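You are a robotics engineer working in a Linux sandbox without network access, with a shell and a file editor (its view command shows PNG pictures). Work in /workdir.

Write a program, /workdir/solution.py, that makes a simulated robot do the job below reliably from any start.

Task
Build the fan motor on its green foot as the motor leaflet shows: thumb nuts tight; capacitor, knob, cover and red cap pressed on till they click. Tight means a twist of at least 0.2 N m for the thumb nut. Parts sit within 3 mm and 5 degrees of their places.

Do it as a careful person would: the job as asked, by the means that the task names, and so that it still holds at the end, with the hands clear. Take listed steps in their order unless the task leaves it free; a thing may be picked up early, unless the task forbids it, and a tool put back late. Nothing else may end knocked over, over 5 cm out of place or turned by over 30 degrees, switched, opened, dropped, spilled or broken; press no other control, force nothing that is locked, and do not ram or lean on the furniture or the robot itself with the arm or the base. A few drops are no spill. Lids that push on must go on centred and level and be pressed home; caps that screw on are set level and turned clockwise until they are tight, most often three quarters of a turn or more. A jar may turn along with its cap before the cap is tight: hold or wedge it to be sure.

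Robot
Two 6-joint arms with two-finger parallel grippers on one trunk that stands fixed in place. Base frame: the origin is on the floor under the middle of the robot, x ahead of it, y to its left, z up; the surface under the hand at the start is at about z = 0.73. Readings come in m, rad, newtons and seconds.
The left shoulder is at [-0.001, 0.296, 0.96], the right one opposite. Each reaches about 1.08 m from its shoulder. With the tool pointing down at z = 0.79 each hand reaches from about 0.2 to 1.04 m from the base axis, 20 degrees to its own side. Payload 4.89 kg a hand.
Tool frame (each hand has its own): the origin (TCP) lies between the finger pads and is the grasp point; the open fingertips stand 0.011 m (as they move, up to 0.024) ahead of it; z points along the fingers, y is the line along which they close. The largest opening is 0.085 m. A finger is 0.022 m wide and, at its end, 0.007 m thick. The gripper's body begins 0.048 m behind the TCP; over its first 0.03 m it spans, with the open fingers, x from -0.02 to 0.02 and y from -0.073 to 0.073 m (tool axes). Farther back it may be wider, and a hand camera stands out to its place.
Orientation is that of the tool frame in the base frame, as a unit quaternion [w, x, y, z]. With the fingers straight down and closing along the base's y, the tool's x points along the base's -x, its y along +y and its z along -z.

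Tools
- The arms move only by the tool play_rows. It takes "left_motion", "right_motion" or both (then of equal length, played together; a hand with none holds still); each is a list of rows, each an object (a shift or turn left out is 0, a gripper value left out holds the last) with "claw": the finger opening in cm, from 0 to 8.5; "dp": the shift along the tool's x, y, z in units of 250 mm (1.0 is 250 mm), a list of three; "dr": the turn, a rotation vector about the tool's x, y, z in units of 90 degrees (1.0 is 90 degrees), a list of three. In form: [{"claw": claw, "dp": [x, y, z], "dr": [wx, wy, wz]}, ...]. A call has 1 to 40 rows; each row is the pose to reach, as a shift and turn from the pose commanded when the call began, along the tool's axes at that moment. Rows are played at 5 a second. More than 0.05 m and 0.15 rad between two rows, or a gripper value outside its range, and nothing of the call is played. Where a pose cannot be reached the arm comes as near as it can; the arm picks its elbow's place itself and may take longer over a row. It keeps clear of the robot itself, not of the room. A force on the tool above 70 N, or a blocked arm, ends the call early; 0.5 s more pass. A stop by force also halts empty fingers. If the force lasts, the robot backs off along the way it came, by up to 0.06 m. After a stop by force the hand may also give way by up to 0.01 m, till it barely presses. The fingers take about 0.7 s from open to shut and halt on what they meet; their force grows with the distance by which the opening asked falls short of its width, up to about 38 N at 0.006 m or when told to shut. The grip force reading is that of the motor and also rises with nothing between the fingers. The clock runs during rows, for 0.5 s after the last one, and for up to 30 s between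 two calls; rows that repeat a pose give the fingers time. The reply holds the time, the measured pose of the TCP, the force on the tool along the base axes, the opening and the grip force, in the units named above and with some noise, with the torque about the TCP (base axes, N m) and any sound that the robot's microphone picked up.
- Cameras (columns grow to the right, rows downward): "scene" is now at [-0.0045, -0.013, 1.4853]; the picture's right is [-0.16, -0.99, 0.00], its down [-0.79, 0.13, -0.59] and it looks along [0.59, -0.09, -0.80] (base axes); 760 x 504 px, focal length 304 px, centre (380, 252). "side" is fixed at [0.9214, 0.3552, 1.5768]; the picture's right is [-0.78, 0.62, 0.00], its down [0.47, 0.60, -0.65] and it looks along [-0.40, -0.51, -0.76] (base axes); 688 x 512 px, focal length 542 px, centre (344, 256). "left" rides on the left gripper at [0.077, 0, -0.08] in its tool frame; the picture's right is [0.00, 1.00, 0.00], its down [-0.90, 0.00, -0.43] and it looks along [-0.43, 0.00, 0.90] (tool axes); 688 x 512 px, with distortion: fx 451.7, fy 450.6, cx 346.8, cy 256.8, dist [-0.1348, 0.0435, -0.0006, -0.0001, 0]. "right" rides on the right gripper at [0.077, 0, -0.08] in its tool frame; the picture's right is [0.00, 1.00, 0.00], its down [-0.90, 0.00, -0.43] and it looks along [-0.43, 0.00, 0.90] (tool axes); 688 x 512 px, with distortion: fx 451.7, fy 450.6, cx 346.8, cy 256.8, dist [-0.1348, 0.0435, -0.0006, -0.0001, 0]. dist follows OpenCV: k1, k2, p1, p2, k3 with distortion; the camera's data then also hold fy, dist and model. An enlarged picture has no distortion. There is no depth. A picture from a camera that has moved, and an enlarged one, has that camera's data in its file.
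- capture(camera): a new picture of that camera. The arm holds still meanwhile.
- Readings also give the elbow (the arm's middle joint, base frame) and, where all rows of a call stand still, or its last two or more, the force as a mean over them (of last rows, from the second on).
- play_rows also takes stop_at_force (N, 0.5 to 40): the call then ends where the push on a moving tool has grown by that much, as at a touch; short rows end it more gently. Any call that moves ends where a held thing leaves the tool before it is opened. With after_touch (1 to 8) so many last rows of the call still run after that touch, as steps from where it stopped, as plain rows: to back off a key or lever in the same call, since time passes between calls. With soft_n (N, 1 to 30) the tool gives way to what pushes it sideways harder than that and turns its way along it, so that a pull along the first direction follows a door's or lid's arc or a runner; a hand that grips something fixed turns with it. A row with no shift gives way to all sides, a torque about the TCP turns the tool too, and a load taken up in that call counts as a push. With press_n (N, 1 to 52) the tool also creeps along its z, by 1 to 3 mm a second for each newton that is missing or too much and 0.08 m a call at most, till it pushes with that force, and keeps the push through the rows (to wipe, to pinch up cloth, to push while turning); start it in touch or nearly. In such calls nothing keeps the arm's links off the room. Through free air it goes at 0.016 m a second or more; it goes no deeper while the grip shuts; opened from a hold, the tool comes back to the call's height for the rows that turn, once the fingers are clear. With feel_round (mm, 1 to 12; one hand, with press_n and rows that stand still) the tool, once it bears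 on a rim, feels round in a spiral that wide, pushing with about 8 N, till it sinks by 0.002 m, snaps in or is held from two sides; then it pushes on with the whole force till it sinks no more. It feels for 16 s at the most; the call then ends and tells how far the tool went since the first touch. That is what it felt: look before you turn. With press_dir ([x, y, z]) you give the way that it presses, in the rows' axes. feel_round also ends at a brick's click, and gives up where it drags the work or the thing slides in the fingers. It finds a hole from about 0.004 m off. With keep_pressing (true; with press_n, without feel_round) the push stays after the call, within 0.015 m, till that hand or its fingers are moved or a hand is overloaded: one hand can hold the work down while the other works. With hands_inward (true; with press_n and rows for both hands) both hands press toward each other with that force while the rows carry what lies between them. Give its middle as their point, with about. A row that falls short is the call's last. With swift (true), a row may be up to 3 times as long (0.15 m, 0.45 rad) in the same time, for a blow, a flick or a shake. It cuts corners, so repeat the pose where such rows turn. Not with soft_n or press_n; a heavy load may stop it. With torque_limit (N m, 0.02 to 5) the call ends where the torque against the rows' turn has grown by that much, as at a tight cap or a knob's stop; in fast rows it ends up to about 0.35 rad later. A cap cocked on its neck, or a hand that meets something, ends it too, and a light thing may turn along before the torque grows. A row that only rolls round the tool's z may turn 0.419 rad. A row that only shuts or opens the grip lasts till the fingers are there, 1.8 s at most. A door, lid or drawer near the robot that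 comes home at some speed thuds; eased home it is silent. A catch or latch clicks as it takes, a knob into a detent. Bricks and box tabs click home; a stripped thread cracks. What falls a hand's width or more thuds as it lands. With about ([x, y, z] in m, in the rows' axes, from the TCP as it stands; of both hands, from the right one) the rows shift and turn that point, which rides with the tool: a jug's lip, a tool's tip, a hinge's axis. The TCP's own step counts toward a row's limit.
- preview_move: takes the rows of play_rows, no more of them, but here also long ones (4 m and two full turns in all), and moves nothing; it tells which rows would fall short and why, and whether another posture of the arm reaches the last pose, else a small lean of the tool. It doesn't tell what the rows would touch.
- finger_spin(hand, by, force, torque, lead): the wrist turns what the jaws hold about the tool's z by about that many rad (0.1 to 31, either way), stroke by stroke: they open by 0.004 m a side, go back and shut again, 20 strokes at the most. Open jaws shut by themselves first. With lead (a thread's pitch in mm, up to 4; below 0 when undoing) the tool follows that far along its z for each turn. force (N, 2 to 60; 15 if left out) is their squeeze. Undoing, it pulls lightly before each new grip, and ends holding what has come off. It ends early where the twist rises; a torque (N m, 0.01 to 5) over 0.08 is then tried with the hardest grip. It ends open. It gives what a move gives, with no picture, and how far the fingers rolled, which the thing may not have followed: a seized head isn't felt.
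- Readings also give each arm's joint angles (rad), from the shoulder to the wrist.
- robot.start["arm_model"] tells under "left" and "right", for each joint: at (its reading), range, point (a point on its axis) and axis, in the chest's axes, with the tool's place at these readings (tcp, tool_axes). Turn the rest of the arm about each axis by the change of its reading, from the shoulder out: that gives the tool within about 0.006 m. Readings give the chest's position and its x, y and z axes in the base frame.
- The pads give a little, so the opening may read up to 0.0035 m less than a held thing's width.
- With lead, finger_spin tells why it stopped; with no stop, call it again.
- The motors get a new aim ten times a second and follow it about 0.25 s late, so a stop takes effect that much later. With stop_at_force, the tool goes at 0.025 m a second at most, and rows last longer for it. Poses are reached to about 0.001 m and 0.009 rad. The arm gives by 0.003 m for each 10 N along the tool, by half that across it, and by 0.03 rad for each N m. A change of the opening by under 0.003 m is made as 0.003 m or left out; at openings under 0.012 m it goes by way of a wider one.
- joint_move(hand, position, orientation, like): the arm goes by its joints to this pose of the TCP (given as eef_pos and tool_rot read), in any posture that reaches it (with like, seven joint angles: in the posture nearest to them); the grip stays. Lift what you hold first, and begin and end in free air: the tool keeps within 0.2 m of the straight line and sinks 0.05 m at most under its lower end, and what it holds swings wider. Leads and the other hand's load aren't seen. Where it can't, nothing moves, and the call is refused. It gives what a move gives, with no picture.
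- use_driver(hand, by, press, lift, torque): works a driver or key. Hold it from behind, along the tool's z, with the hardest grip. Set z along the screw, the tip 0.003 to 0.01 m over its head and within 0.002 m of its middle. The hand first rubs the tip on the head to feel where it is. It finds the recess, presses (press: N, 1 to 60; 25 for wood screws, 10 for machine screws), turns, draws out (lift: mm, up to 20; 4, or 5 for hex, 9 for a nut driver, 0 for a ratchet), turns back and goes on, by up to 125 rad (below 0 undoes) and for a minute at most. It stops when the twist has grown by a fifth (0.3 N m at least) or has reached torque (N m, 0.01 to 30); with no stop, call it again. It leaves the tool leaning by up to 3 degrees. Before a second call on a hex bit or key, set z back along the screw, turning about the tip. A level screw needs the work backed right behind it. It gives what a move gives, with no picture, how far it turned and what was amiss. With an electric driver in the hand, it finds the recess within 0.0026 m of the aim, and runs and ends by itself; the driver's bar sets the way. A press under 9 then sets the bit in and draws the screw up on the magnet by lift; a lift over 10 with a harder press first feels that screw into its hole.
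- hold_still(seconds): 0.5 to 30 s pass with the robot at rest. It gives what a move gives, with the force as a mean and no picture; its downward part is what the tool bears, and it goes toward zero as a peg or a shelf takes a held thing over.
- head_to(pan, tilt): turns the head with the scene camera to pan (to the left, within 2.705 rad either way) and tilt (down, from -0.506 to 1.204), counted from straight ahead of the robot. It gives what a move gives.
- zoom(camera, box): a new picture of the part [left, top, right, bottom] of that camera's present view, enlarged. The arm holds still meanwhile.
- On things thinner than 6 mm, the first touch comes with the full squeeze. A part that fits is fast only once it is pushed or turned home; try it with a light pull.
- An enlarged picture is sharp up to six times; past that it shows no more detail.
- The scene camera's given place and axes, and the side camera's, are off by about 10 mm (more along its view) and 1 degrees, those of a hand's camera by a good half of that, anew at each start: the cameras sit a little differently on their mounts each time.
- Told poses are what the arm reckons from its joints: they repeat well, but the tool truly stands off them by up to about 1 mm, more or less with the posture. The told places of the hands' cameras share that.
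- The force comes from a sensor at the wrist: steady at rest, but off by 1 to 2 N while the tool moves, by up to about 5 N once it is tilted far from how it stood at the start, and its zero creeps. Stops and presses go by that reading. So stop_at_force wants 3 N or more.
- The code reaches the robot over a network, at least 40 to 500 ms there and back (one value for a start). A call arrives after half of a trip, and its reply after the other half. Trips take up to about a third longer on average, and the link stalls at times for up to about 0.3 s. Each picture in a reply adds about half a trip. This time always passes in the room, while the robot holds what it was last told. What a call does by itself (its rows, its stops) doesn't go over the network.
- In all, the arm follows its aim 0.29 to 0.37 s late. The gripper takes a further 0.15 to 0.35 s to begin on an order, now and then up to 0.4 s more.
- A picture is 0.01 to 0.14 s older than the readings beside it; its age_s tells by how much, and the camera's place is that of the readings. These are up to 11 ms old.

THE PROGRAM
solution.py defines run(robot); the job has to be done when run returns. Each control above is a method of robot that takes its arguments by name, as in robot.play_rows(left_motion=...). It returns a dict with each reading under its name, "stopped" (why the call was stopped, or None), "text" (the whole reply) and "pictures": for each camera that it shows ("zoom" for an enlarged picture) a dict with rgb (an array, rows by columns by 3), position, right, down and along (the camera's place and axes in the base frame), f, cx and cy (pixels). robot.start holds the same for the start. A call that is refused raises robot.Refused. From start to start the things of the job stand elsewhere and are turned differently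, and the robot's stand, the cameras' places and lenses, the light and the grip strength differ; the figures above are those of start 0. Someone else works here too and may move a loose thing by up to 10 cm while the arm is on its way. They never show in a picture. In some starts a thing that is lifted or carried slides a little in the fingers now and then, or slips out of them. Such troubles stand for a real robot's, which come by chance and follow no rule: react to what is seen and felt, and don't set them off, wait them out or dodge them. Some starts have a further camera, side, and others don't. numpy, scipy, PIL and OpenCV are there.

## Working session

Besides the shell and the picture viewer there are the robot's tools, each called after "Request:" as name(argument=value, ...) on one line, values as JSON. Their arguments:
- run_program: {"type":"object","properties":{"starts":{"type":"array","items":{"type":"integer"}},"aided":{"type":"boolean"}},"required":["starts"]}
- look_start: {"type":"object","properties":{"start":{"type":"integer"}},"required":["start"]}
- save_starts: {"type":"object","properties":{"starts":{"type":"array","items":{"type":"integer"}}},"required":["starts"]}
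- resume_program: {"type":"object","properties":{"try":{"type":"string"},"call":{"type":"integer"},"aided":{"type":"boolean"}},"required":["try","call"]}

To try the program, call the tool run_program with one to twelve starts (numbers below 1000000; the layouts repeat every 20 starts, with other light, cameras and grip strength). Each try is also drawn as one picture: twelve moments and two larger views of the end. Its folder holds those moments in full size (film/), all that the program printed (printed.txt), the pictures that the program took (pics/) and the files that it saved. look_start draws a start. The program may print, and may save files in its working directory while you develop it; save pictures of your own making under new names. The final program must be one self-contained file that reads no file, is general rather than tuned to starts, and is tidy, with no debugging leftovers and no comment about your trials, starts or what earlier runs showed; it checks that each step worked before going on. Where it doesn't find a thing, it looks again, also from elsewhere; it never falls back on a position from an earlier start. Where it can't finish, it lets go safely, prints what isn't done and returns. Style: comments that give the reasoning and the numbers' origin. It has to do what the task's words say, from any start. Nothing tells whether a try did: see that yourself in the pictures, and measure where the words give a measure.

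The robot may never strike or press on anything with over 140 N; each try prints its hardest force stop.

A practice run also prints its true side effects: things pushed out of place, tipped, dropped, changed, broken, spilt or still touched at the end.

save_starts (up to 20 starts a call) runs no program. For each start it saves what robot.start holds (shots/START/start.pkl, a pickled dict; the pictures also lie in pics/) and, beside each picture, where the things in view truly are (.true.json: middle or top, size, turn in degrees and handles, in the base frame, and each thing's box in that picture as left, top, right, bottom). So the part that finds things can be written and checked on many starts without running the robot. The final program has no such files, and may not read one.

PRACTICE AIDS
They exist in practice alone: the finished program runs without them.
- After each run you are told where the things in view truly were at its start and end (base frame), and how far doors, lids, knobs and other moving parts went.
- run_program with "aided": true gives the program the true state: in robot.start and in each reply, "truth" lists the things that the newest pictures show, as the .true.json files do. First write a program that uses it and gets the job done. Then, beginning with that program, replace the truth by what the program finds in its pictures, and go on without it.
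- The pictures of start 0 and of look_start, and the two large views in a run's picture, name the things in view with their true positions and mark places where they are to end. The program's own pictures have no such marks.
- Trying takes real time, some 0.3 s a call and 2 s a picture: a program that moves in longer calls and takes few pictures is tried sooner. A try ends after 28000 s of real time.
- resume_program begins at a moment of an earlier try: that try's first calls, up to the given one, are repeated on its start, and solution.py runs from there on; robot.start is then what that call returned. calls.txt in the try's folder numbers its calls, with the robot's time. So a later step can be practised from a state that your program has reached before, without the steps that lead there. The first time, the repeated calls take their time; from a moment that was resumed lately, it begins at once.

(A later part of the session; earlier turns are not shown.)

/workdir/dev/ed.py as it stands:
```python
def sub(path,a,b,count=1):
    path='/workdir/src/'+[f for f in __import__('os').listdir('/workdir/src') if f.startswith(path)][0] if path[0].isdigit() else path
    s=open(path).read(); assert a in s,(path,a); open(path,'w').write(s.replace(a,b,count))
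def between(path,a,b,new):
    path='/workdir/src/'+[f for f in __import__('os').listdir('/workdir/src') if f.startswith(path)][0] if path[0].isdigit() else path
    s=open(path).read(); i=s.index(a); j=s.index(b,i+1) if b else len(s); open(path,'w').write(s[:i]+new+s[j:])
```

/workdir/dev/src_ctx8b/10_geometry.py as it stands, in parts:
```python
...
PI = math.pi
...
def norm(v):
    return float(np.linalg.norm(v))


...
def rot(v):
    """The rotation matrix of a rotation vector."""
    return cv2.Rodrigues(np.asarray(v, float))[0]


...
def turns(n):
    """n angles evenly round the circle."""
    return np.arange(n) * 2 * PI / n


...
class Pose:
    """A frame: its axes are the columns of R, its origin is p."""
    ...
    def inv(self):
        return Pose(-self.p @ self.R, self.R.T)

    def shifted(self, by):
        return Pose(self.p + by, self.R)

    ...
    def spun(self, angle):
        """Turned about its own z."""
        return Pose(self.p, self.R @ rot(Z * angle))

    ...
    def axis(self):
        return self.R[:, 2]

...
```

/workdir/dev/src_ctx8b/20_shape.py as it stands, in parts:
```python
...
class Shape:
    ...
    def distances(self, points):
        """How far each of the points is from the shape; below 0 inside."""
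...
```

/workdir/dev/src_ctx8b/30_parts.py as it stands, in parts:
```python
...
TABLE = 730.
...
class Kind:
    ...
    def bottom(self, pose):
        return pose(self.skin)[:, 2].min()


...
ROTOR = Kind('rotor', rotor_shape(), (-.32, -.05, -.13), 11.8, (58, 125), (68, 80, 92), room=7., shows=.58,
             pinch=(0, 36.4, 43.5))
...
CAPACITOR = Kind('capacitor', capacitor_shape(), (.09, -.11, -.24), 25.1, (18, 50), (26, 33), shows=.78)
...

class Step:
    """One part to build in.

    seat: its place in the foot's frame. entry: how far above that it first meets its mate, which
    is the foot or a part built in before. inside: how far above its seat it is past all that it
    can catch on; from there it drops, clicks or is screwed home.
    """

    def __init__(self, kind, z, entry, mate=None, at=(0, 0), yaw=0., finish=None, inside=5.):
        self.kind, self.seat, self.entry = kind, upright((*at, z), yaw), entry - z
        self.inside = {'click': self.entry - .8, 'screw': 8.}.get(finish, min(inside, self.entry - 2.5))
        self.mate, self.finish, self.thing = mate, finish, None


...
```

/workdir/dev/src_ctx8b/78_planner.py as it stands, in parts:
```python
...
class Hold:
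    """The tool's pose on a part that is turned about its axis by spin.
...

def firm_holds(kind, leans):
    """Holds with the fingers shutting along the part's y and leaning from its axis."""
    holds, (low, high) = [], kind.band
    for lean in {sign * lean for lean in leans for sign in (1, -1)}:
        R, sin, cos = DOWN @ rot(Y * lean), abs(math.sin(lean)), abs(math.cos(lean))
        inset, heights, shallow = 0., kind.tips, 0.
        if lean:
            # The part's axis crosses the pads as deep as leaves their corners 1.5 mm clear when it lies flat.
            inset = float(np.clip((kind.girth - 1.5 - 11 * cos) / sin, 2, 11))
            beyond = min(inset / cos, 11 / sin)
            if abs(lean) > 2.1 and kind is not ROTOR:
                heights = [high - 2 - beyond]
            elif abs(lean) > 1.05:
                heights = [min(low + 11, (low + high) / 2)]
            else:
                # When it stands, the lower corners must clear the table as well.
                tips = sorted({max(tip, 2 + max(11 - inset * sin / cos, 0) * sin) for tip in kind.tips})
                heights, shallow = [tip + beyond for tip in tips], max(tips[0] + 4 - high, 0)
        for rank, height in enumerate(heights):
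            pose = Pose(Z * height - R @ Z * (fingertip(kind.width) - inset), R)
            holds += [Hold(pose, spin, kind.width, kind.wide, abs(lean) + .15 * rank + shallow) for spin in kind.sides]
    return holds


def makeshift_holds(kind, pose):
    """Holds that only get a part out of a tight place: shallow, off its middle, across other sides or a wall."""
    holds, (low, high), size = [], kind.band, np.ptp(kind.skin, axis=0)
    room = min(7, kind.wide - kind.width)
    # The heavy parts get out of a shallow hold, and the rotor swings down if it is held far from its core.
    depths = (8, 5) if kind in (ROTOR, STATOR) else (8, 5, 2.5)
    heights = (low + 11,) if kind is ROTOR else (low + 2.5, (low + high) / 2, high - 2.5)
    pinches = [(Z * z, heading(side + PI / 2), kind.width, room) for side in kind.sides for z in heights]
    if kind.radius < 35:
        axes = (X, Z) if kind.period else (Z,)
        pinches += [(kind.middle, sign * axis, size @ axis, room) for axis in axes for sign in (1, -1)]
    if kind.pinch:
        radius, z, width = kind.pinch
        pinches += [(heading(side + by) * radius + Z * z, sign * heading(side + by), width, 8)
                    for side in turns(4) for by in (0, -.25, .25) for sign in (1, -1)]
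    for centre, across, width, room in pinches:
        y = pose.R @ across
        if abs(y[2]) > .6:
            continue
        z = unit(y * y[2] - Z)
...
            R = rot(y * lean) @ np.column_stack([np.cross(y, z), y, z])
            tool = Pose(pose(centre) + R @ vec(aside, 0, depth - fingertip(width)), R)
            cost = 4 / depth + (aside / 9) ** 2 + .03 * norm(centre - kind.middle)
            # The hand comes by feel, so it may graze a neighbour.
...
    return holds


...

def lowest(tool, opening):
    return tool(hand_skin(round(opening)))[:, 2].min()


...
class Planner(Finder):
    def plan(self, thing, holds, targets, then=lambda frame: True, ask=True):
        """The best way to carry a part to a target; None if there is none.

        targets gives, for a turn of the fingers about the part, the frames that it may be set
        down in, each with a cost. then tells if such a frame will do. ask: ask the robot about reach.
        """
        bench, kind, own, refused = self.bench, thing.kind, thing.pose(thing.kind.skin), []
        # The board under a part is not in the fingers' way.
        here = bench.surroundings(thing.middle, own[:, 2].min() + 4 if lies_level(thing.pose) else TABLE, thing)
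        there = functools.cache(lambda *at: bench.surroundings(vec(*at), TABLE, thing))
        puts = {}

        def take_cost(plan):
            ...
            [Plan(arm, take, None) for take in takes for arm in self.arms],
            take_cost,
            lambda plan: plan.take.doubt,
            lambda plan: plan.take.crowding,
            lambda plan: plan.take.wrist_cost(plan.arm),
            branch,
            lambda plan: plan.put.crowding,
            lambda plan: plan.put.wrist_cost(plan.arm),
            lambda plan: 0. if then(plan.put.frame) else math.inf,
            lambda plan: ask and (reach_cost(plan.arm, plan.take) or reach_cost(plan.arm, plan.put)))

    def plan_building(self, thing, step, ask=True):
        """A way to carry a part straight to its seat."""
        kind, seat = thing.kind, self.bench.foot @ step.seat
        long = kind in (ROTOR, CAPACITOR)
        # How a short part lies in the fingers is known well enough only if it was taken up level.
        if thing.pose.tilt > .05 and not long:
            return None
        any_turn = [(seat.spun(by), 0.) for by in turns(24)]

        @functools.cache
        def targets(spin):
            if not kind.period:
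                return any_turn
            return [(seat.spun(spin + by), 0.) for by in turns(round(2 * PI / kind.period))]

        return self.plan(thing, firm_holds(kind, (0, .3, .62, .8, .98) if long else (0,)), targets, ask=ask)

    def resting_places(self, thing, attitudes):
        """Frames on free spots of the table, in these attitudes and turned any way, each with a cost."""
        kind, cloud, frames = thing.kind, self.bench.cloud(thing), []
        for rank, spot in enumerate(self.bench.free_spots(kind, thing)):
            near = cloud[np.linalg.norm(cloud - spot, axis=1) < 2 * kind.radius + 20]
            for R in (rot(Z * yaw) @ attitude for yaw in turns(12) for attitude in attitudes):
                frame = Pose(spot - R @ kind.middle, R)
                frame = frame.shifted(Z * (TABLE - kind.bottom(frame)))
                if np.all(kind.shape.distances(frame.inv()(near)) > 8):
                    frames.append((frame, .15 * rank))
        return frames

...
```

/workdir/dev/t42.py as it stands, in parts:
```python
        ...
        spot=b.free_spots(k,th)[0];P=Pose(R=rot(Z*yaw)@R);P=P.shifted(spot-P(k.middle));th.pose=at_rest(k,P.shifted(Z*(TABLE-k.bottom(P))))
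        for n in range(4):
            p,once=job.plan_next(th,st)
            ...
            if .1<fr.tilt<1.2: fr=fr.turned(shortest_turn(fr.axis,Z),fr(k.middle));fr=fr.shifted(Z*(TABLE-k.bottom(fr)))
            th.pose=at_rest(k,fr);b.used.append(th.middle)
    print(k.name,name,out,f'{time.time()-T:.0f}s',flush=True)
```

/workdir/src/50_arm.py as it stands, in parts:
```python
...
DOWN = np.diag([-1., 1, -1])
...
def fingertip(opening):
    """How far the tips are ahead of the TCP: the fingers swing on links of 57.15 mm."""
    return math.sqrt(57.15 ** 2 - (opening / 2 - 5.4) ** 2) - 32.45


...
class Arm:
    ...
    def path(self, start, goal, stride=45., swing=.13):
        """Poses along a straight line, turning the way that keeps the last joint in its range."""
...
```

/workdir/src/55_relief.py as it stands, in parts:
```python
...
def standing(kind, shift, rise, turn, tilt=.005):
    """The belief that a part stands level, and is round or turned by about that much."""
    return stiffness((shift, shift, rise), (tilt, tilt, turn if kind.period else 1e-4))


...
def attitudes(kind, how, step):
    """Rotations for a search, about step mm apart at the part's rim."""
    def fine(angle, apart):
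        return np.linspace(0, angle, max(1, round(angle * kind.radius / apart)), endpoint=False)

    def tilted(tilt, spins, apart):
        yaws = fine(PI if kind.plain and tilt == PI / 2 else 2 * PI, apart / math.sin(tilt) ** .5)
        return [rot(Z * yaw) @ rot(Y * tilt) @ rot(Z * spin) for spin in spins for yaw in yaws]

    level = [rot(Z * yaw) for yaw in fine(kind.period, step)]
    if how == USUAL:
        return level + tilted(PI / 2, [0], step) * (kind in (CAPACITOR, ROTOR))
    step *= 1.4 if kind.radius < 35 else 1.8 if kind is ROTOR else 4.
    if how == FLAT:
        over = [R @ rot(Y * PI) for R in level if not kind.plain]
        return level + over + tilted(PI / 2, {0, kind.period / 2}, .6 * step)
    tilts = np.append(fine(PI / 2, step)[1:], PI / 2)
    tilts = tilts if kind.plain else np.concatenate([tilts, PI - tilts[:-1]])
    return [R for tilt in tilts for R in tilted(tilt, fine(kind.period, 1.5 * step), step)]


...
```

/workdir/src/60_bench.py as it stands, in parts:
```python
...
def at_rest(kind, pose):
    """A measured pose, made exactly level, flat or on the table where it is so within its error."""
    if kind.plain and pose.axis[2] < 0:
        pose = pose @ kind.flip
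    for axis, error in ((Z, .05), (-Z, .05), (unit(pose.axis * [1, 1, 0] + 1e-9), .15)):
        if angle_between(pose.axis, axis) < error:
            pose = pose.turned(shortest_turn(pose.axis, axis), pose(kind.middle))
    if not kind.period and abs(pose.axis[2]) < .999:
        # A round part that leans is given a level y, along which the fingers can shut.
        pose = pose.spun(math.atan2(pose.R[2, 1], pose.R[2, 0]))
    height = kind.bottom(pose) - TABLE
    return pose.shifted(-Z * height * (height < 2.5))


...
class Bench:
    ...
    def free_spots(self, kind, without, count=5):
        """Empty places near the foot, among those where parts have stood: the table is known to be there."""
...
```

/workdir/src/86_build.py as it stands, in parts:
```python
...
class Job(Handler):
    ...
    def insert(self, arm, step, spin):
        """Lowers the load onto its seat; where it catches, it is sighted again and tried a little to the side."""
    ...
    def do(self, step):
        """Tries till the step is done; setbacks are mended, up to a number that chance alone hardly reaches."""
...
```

```bash
cd /workdir && cp -r src dev/src_ctx8c && cat > /tmp/e7.py <<'E'
import sys;sys.path.insert(0,'dev')
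from ed import *
between('78','def firm_holds(','def makeshift_holds(','''# A part that is laid on its side may be let go this far over the table.
DROP = 3.


def firm_holds(kind, leans):
    """Holds with the fingers shutting along the part's y and leaning from its axis."""
    holds, (low, high) = [], kind.band
    for lean in {sign * lean for lean in leans for sign in (1, -1)}:
        R, sin, cos = DOWN @ rot(Y * lean), abs(math.sin(lean)), abs(math.cos(lean))
        inset, heights, shallow = 0., kind.tips, 0.
        if lean:
            # The part's axis crosses the pads as deep as leaves their corners 1.5 mm clear when it lies flat.
            room = kind.girth + DROP * (abs(lean) > 2.1 and not kind.plain)
            inset = float(np.clip((room - 1.5 - 11 * cos) / sin, 2, 11))
            # When it stands, either way up, the lower corners must clear the table as well.
            beyond, clear = min(inset / cos, 11 / sin), 2 + max(11 - inset * sin / cos, 0) * sin
            if abs(lean) < 1.05:
                tips = sorted({max(tip, clear) for tip in kind.tips})
                heights, shallow = [tip + beyond for tip in tips], max(tips[0] + 4 - high, 0)
            elif abs(lean) < 2.1 or kind is ROTOR:
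                heights = [min(low + 11, (low + high) / 2)]
            else:
                tip = min(high - 2, kind.height - clear)
                heights, shallow = [tip - beyond], max(low + 4 - tip, 0)
        for rank, height in enumerate(heights):
            pose = Pose(Z * height - R @ Z * (fingertip(kind.width) - inset), R)
            cost = min(abs(lean), PI - abs(lean)) + .15 * rank + shallow
            holds += [Hold(pose, spin, kind.width, kind.wide, cost) for spin in kind.sides]
    return holds


''')
sub('78','''def lowest(tool''','''def turns_left(kind, pose):
    """How often a part must be turned by a quarter before it can be built in; a long one goes in as it lies."""
    tilt = min(pose.tilt, PI - pose.tilt) if kind.plain else pose.tilt
    return int(tilt > .7 and kind not in LONG) + int(tilt > 2.4)


def lowest(tool''')
sub('30','''

class Step:''','''LONG = ROTOR, CAPACITOR


class Step:''')
sub('55','(kind in (CAPACITOR, ROTOR))','(kind in LONG)')
sub('78','then=lambda frame: True','then=lambda frame: 0.')
sub('78','then tells if such a frame will do. ask','then gives a further cost of a frame. ask')
sub('78','lambda plan: 0. if then(plan.put.frame) else math.inf,','lambda plan: then(plan.put.frame),')
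sub('78','''        long = kind in (ROTOR, CAPACITOR)
''','')
sub('78','> .05 and not long:','> .05 and kind not in LONG:')
sub('78','''        return self.plan(thing, firm_holds(kind, (0, .3, .62, .8, .98) if long else (0,)), targets, ask=ask)''','''        return self.plan(thing, firm_holds(kind, (0, .3, .62, .8, .98) if kind in LONG else (0,)), targets, ask=ask)''')
between('78','    def resting_places(',None,'''    def resting_places(self, thing):
        """Frames on free spots of the table, turned any way and no farther from upright than now, each with a cost."""
        kind, cloud, frames = thing.kind, self.bench.cloud(thing), []
        attitudes = [rot(Y * PI / 2) @ rot(Z * spin) for spin in turns(4 if kind.period else 2)]
        # A long part is laid flat, as it would hardly stay standing.
        if kind not in LONG or (kind is ROTOR and thing.pose.tilt < .05):
            attitudes += [np.eye(3)] + [rot(Y * PI)] * (kind not in LONG)
        attitudes = [R for R in attitudes if turns_left(kind, Pose(R=R)) <= turns_left(kind, thing.pose)]
        for rank, spot in enumerate(self.bench.free_spots(kind, thing)):
            near = cloud[np.linalg.norm(cloud - spot, axis=1) < 2 * kind.radius + 20]
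            for R in (rot(Z * yaw) @ attitude for yaw in turns(12) for attitude in attitudes):
                frame = Pose(spot - R @ kind.middle, R)
                frame = frame.shifted(Z * (TABLE + DROP * (abs(R[2, 2]) < .5) - kind.bottom(frame)))
                if np.all(kind.shape.distances(frame.inv()(near)) > 8):
                    frames.append((frame, .15 * rank + 2 * turns_left(kind, frame)))
        return frames

    def plan_staging(self, thing, step=None, firm=True):
        """A way to set a part down on a free spot, from where it can be built in or turned further."""
        kind, frames = thing.kind, self.resting_places(thing)

        @functools.cache
        def sequel(frame):
            before = thing.pose, thing.failures, thing.snags
            thing.pose, thing.failures, thing.snags = at_rest(kind, frame.shifted(-Z * DROP)), [], []
            if turns_left(kind, frame):
                holds, place = firm_holds(kind, (2.34 if frame.tilt > 2.4 else .8,)), thing.pose
                cost = 0. if self.plan(thing, holds, lambda spin: [(place.spun(spin), 0.)], ask=False) else 1.
            else:
                cost = 0. if not step or self.plan_building(thing, step, ask=False) else math.inf
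            thing.pose, thing.failures, thing.snags = before
            return cost

        leans = 0, .3, .62, .8, .98, 1.25, PI / 2, 1.9, 2.16, 2.34, 2.52, PI
        holds = firm_holds(kind, leans) if firm else makeshift_holds(kind, thing.pose)
        return self.plan(thing, holds, lambda _: frames, sequel)

    def plan_next(self, thing, step):
        """(plan, whether it builds the part in). A stage on the way is added where it is needed or clearly safer."""
        best = math.inf, None, False
        for extra, find in ((0., self.plan_building), (1.5, self.plan_staging),
                            (2., functools.partial(self.plan_staging, firm=False))):
            plan = find(thing, step) if extra < best[0] else None
            if plan:
                cost = extra + 2 * turns_left(thing.kind, plan.put.frame) + plan.take.crowding + plan.take.doubt
                best = min(best, (cost, plan, not extra), key=first)
        return best[1:]
''')
sub('78',', 2.34, 2.52, PI\n',', 2.34, 2.52\n')
sub('60','''    return pose.shifted(-Z * height * (height < 2.5))''','''    return pose.shifted(-Z * height * (height < 2.5))''')
E
python /tmp/e7.py; sed -i 's/th.pose=at_rest(k,fr);b.used/th.pose=at_rest(k,fr.shifted(-Z*3));b.used/; s/range(4)/range(5)/' dev/t42.py; (timeout 560 python dev/t42.py 0/2 > /tmp/a.out 2>&1 & timeout 560 python dev/t42.py 1/2 > /tmp/b.out 2>&1; wait); cat /tmp/a.out /tmp/b.out | sort
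```

```text
bearing side ['w32 54>36 =>180', 'build'] 4s
black end shield over ['w41 36>54 =>90', 'w5 40>50 =>0', 'build'] 66s
black end shield side ['w5 40>50 =>0', 'build'] 21s
capacitor over ['w25 36>54 =>90', 'build'] 3s
capacitor side ['build'] 1s
collar side ['w30 18>18 =>90', 'w30 44>46 =>180', 'build'] 26s
cover side2 ['w20 0>0 =>90', 'w49 40>50 =>0', 'build'] 34s
knob over ['w24 36>54 =>90', 'w24 44>46 =>0', 'build'] 99s
knob side ['w24 18>18 =>90', 'w24 44>46 =>0', 'build'] 28s
red cap side ['w22 18>18 =>90', 'w22 34>56 =>0', 'build'] 16s
rotor side ['build'] 1s
silver end shield over ['w5 0>0 =>180', 'w5 0>0 =>180', 'w5 0>0 =>180', 'w5 0>0 =>180', 'w5 0>0 =>180'] 324s
silver end shield side ['w26 48>46 =>0', 'build'] 4s
sleeve side ['w20 34>56 =>180', 'build'] 7s
stator side ['w81 54>36 =>180', 'build'] 6s
terminal block over ['w18 0>0 =>180', 'w18 36>54 =>90', 'w18 54>36 =>0', 'build'] 23s
terminal block side ['w18 18>18 =>90', 'w18 44>46 =>0', 'build'] 23s
thumb nut over ['w24 36>54 =>90', 'w24 44>46 =>0', 'build'] 41s
thumb nut side ['w24 18>18 =>90', 'w24 44>46 =>0', 'build'] 26s
```

```bash
cd /workdir; ls; ls src dev | head -100; wc -l src/*; cat dev/opt.json; cat dev/mk.sh
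```

```text
__pycache__
dev
pics
runs
shots
solution.py
src
start0
dev:
base0.py
black7.pkl
cases.pkl
cases.py
corr0.pkl
dv.py
ed.py
exp1.py
exp_survey.py
geo0.pkl
geo1.pkl
geofit.py
harness.py
lg
main.py
mk.sh
mounts.pkl
mounts2.pkl
multi.py
opt.json
parL.pkl
prep.py
rows.pkl
scene0.pkl
scene1.pkl
scene10.pkl
scene11.pkl
scene12.pkl
scene13.pkl
scene19.pkl
scene2.pkl
scene6.pkl
scene7.pkl
scene8.pkl
scene9.pkl
slips.py
src_ctx3
src_ctx4
src_ctx5
src_ctx6
src_ctx7a
src_ctx7b
src_ctx8a
src_ctx8b
src_ctx8c
stats.py
t1.py
t10.py
t11.py
t12.py
t13.py
t14.py
t15.py
t16.py
t17.py
t18.py
t19.py
t2.py
t20.py
t21.py
t22.py
t23.py
t24.py
t25.py
t26.py
t27.py
t28.py
t29.py
t3.py
t30.py
t31.py
t32.py
t33.py
t34.py
t35.py
t36.py
t37.py
t38.py
t39.py
t4.py
t40.py
t41.py
t42.py
t43.py
t5.py
t6.py
t7.py
t8.py
t9.py
vtools.py

src:
10_geometry.py
20_shape.py
30_parts.py
40_vision.py
50_arm.py
55_relief.py
60_bench.py
   119 src/10_geometry.py
   170 src/20_shape.py
   212 src/30_parts.py
   204 src/40_vision.py
   231 src/50_arm.py
   349 src/55_relief.py
   205 src/60_bench.py
   102 src/70_hands.py
   151 src/74_finder.py
   306 src/78_planner.py
   131 src/82_job.py
   283 src/86_build.py
  2463 total
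{"setbacks":7,"resume":"024_start21/state_6.pkl","last":6}
#!/bin/bash
# usage: mk.sh [final]   -> solution.py ; lines ending in "# DEV" and the harness are left out of the final build
cd /workdir; python - "$@" <<'P'
import sys,glob
final='final' in sys.argv
parts=[open(f).read().strip('\n') for f in sorted(glob.glob('src/*.py'))]
if final: parts=['\n'.join(l.replace('#FINAL ','') for l in p.split('\n') if not l.endswith('# DEV')) for p in parts]
else: parts.append(open('dev/harness.py').read().replace("json.load(open('/workdir/dev/opt.json'))",open('dev/opt.json').read().strip()))
open('solution.py','w').write('\n\n\n'.join(parts)+'\n')
P
python -m py_compile solution.py
```

```bash
cd /workdir; cat src/78_planner*
```

```text
# ---------------------------------------------------------------------------------------------
# Choosing how to take a part
# ---------------------------------------------------------------------------------------------

class Hold:
    """The tool's pose on a part that is turned about its axis by spin.

    The fingers open to wide and shut on width. gap is the least room that the hand must have,
    and slack how far it may stop short.
    """

    def __init__(self, pose, spin, width, wide, cost, gap=.5, slack=2.):
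        self.pose, self.spin, self.width, self.wide = pose, spin, width, wide
        self.cost, self.gap, self.slack = cost, gap, slack


# A part that is laid on its side may be let go this far over the table.
DROP = 3.


def firm_holds(kind, leans):
    """Holds with the fingers shutting along the part's y and leaning from its axis."""
    holds, (low, high) = [], kind.band
    for lean in {sign * lean for lean in leans for sign in (1, -1)}:
        R, sin, cos = DOWN @ rot(Y * lean), abs(math.sin(lean)), abs(math.cos(lean))
        inset, heights, shallow = 0., kind.tips, 0.
        if lean:
            # The part's axis crosses the pads as deep as leaves their corners 1.5 mm clear when it lies flat.
            room = kind.girth + DROP * (abs(lean) > 2.1 and not kind.plain)
            inset = float(np.clip((room - 1.5 - 11 * cos) / sin, 2, 11))
            # When it stands, either way up, the lower corners must clear the table as well.
            beyond, clear = min(inset / cos, 11 / sin), 2 + max(11 - inset * sin / cos, 0) * sin
            if abs(lean) < 1.05:
                tips = sorted({max(tip, clear) for tip in kind.tips})
                heights, shallow = [tip + beyond for tip in tips], max(tips[0] + 4 - high, 0)
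            elif abs(lean) < 2.1 or kind is ROTOR:
                heights = [min(low + 11, (low + high) / 2)]
            else:
                tip = min(high - 2, kind.height - clear)
                heights, shallow = [tip - beyond], max(low + 4 - tip, 0)
        for rank, height in enumerate(heights):
            pose = Pose(Z * height - R @ Z * (fingertip(kind.width) - inset), R)
            cost = min(abs(lean), PI - abs(lean)) + .15 * rank + shallow
            holds += [Hold(pose, spin, kind.width, kind.wide, cost) for spin in kind.sides]
    return holds


def makeshift_holds(kind, pose):
    """Holds that only get a part out of a tight place: shallow, off its middle, across other sides or a wall."""
    holds, (low, high), size = [], kind.band, np.ptp(kind.skin, axis=0)
    room = min(7, kind.wide - kind.width)
    # The heavy parts get out of a shallow hold, and the rotor swings down if it is held far from its core.
    depths = (8, 5) if kind in (ROTOR, STATOR) else (8, 5, 2.5)
    heights = (low + 11,) if kind is ROTOR else (low + 2.5, (low + high) / 2, high - 2.5)
    pinches = [(Z * z, heading(side + PI / 2), kind.width, room) for side in kind.sides for z in heights]
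    if kind.radius < 35:
        axes = (X, Z) if kind.period else (Z,)
        pinches += [(kind.middle, sign * axis, size @ axis, room) for axis in axes for sign in (1, -1)]
    if kind.pinch:
        radius, z, width = kind.pinch
        pinches += [(heading(side + by) * radius + Z * z, sign * heading(side + by), width, 8)
                    for side in turns(4) for by in (0, -.25, .25) for sign in (1, -1)]
    for centre, across, width, room in pinches:
        y = pose.R @ across
        if abs(y[2]) > .6:
            continue
        z = unit(y * y[2] - Z)
        for lean, depth, aside in itertools.product((0, .35, -.35, .7, -.7), depths, (0, 5, -5, 9, -9)):
            R = rot(y * lean) @ np.column_stack([np.cross(y, z), y, z])
            tool = Pose(pose(centre) + R @ vec(aside, 0, depth - fingertip(width)), R)
            cost = 4 / depth + (aside / 9) ** 2 + .03 * norm(centre - kind.middle)
            # The hand comes by feel, so it may graze a neighbour.
            holds.append(Hold(pose.inv() @ tool, 0., width, width + room, cost, -.7, max(depth / 2, 2)))
    return holds


def hand_gaps(tool, opening, cloud):
    """How far from the hand those points are that are near it."""
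    local = tool.inv()(cloud)
    near = (abs(local[:, 0] - 20) < 90) & (abs(local[:, 1]) < 85) & (local[:, 2] < 40)
    return np.append(hand_shape(round(opening)).distances(local[near]), 99)


def lies_level(pose):
    return not .001 < abs(pose.axis[2]) < .999


def turns_left(kind, pose):
    """How often a part must be turned by a quarter before it can be built in; a long one goes in as it lies."""
    tilt = min(pose.tilt, PI - pose.tilt) if kind.plain else pose.tilt
    return int(tilt > .7 and kind not in LONG) + int(tilt > 2.4)


def lowest(tool, opening):
    return tool(hand_skin(round(opening)))[:, 2].min()


def cheapest(options, *stages):
    """The option with the least sum of costs, or None. Later stages are worked out only where they matter.

    A stage gives an option's next cost, or a list of (cost, option) that it branches into.
    """
    order = itertools.count()
    queue = [(0., 0, next(order), option) for option in options]
    while queue:
        total, done, _, option = heapq.heappop(queue)
        if done == len(stages):
            return option
        result = stages[done](option)
        for cost, branch in result if isinstance(result, list) else [(result, option)]:
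            if cost < math.inf:
                heapq.heappush(queue, (total + cost, done + 1, next(order), branch))
    return None


class Stance:
    """The hand on a part where it is taken up (thing is then given, with its skin as own) or set down.

    frame is the part's, turned about its axis to suit the fingers.
    """

    def __init__(self, frame, hold, surroundings, thing=None, own=None):
        self.frame, self.hold, self.thing, self.own = frame, hold, thing, own
        self.known, self.clutter, self.walls = surroundings
        self.tool = frame @ hold.pose
        self.tilt = math.acos(np.clip(-self.tool.axis[2], -1, 1))
        self.strains = {}

    def hover(self):
        """Where the hand comes from: along its fingers from 25 mm over the part, or, with the part, from above."""
        if self.own is None:
            return self.tool.shifted(Z * 60)
        tip = self.tool(Z * fingertip(self.hold.wide))
        return self.tool.backed((self.own[:, 2].max() + 25 - tip[2]) / math.cos(self.tilt))

    def strain(self, arm):
        if self.tilt > 1.1:
            return math.inf
        if arm not in self.strains:
            self.strains[arm] = arm.strain(self.tool) + 1.2 * self.tilt ** 2
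            if self.tilt > .1 and arm.strain(self.hover) == math.inf:
                self.strains[arm] = math.inf
        return self.strains[arm]

    def crowding(self):
        """0 where the hand has 8 mm of room, infinite where it would touch something."""
        tool, width, taking = self.tool, self.hold.width, self.own is not None
        wide = self.hold.wide if taking else min(self.hold.wide, width + 6)
        floor = self.own[:, 2].min() if taking and lies_level(self.frame) else TABLE
        # The nearest points come first, and rule most stances out.
        if lowest(tool, width) < floor + .7 or hand_gaps(tool, wide, self.known[:700]).min() < self.hold.gap:
            return math.inf
        # The open fingers must pass the part, and nothing wider of it may lie between them.
        if taking and any(hand_gaps(tool, opening, self.own).min() < .3 for opening in (wide, min(width + 3.5, wide))):
            return math.inf
        spare, hits, wall_hits = 7.5, 0., 0
        for back, opening in [(0, wide), (0, width)] + [(20, wide), (45, wide)] * (taking and self.tilt > .1):
            spare = min(spare, hand_gaps(tool.backed(back), opening, self.known).min() - self.hold.gap)
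            # The clutter is known to 2 mm only and has stray points, so it counts by how much of it is in the way.
            hits = max(hits, np.clip(.4 - hand_gaps(tool.backed(back), opening, self.clutter) / 10, 0, 1).sum())
            wall_hits = max(wall_hits, np.sum(hand_gaps(tool.backed(back), opening, self.walls) < 1))
            if spare < 0 or hits > 60:
                return math.inf
        return 2 / (spare + .5) - .25 + .1 * hits + min(.2 * wall_hits, 3)

    def doubt(self):
        """What failed once may fail again: a like turn of the hand, or fingers where they have met something."""
        tool, wide = self.tool, round(self.hold.wide)
        failed = sum(2 / (1 + (norm(tool.R - R) / .5) ** 4) for R in self.thing.failures)
        for ends in self.thing.snags:
            below = (ends[:, None] - Z * vec(0, 6, 12, 18)[:, None]).reshape(-1, 3)
            gaps = [hand_shape(wide).distances(tool.backed(back).inv()(below)) for back in (0, 15, 30)]
            met = np.mean(np.min(gaps, 0).reshape(len(ends), -1).min(1) < 1.5)
            alike = abs(unit(ends[1] - ends[0]) @ tool.R[:, 1]) > .85 and lowest(tool, wide) < ends[:, 2].min() + 1
            failed += math.inf if met > .8 else 4 * met + alike
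        return failed if failed < 3.8 or self.thing.snags else math.inf

    def wrist_cost(self, arm):
        joints, cloud = arm.wrist(self.tool), np.vstack([self.known, self.clutter])
        hits = sum(np.sum(np.linalg.norm(cloud - joint, axis=1) < 75) for joint in joints)
        return 0. if hits < 8 and joints[:, 2].min() > TABLE + 75 else math.inf


Plan = collections.namedtuple('Plan', 'arm take put')


class Planner(Finder):
    def plan(self, thing, holds, targets, then=lambda frame: 0., ask=True):
        """The best way to carry a part to a target; None if there is none.

        targets gives, for a turn of the fingers about the part, the frames that it may be set
        down in, each with a cost. then gives a further cost of a frame. ask: ask the robot about reach.
        """
        bench, kind, own, refused = self.bench, thing.kind, thing.pose(thing.kind.skin), []
        # The board under a part is not in the fingers' way.
        here = bench.surroundings(thing.middle, own[:, 2].min() + 4 if lies_level(thing.pose) else TABLE, thing)
        there = functools.cache(lambda *at: bench.surroundings(vec(*at), TABLE, thing))
        puts = {}

        def take_cost(plan):
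            """Fingers that shut uphill would tip a round part."""
            arm, take = plan.arm, plan.take
            if take.strain(arm) == math.inf:
                return math.inf
            return (take.hold.cost + take.strain(arm) + 4 * take.tool.R[2, 1] ** 2
                    + .1 * (norm(arm.aim.p - arm.rest.p) < 30) + 3 * (not in_sight(thing.middle, take.hover)))

        def branch(plan):
            found, hold = [], plan.take.hold
            for frame, cost in targets(hold.spin):
                if (frame, hold.pose) not in puts:
                    puts[frame, hold.pose] = Stance(frame, hold, there(*np.round(frame(kind.middle), -1)))
                put = puts[frame, hold.pose]
                found.append((cost + put.strain(plan.arm), plan._replace(put=put)))
            return found

        def reach_cost(arm, stance):
            """What is near a pose that the robot has refused is taken as refused, too."""
            marks = np.vstack([arm.wrist(stance.tool), 40 * stance.tool.R[:, 0]])
            if any(abs(marks - other).max() < 30 for other in refused):
                return math.inf
            self.use(arm)
            if all(self.way(arm, tool, stance.hold.wide) for tool in (stance.tool, stance.hover)):
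                return 0.
            refused.append(marks)
            return math.inf

        takes = [Stance(thing.pose.spun(hold.spin), hold, here, thing, own) for hold in holds]
        return cheapest(
            [Plan(arm, take, None) for take in takes for arm in self.arms],
            take_cost,
            lambda plan: plan.take.doubt,
            lambda plan: plan.take.crowding,
            lambda plan: plan.take.wrist_cost(plan.arm),
            branch,
            lambda plan: plan.put.crowding,
            lambda plan: plan.put.wrist_cost(plan.arm),
            lambda plan: then(plan.put.frame),
            lambda plan: ask and (reach_cost(plan.arm, plan.take) or reach_cost(plan.arm, plan.put)))

    def plan_building(self, thing, step, ask=True):
        """A way to carry a part straight to its seat."""
        kind, seat = thing.kind, self.bench.foot @ step.seat
        # How a short part lies in the fingers is known well enough only if it was taken up level.
        if thing.pose.tilt > .05 and kind not in LONG:
            return None
        any_turn = [(seat.spun(by), 0.) for by in turns(24)]

        @functools.cache
        def targets(spin):
            if not kind.period:
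                return any_turn
            return [(seat.spun(spin + by), 0.) for by in turns(round(2 * PI / kind.period))]

        return self.plan(thing, firm_holds(kind, (0, .3, .62, .8, .98) if kind in LONG else (0,)), targets, ask=ask)

    def resting_places(self, thing):
        """Frames on free spots of the table, turned any way and no farther from upright than now, each with a cost."""
        kind, cloud, frames = thing.kind, self.bench.cloud(thing), []
        attitudes = [rot(Y * PI / 2) @ rot(Z * spin) for spin in turns(4 if kind.period else 2)]
        # A long part is laid flat, as it would hardly stay standing.
        if kind not in LONG or (kind is ROTOR and thing.pose.tilt < .05):
            attitudes += [np.eye(3)] + [rot(Y * PI)] * (kind not in LONG)
        attitudes = [R for R in attitudes if turns_left(kind, Pose(R=R)) <= turns_left(kind, thing.pose)]
        for rank, spot in enumerate(self.bench.free_spots(kind, thing)):
            near = cloud[np.linalg.norm(cloud - spot, axis=1) < 2 * kind.radius + 20]
            for R in (rot(Z * yaw) @ attitude for yaw in turns(12) for attitude in attitudes):
                frame = Pose(spot - R @ kind.middle, R)
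                frame = frame.shifted(Z * (TABLE + DROP * (abs(R[2, 2]) < .5) - kind.bottom(frame)))
                if np.all(kind.shape.distances(frame.inv()(near)) > 8):
                    frames.append((frame, .15 * rank + 2 * turns_left(kind, frame)))
        return frames

    def plan_staging(self, thing, step=None, firm=True):
        """A way to set a part down on a free spot, from where it can be built in or turned further."""
        kind, frames = thing.kind, self.resting_places(thing)

        @functools.cache
        def sequel(frame):
            before = thing.pose, thing.failures, thing.snags
            thing.pose, thing.failures, thing.snags = at_rest(kind, frame.shifted(-Z * DROP)), [], []
            if turns_left(kind, frame):
                holds, place = firm_holds(kind, (2.34 if frame.tilt > 2.4 else .8,)), thing.pose
                cost = 0. if self.plan(thing, holds, lambda spin: [(place.spun(spin), 0.)], ask=False) else 1.
            else:
                cost = 0. if not step or self.plan_building(thing, step, ask=False) else math.inf
            thing.pose, thing.failures, thing.snags = before
            return cost

        leans = 0, .3, .62, .8, .98, 1.25, PI / 2, 1.9, 2.16, 2.34, 2.52
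        holds = firm_holds(kind, leans) if firm else makeshift_holds(kind, thing.pose)
        return self.plan(thing, holds, lambda _: frames, sequel)

    def plan_next(self, thing, step):
        """(plan, whether it builds the part in). A stage on the way is added where it is needed or clearly safer."""
        best = math.inf, None, False
        for extra, find in ((0., self.plan_building), (1.5, self.plan_staging),
                            (2., functools.partial(self.plan_staging, firm=False))):
            plan = find(thing, step) if extra < best[0] else None
            if plan:
                cost = extra + 2 * turns_left(thing.kind, plan.put.frame) + plan.take.crowding + plan.take.doubt
                best = min(best, (cost, plan, not extra), key=first)
        return best[1:]
```

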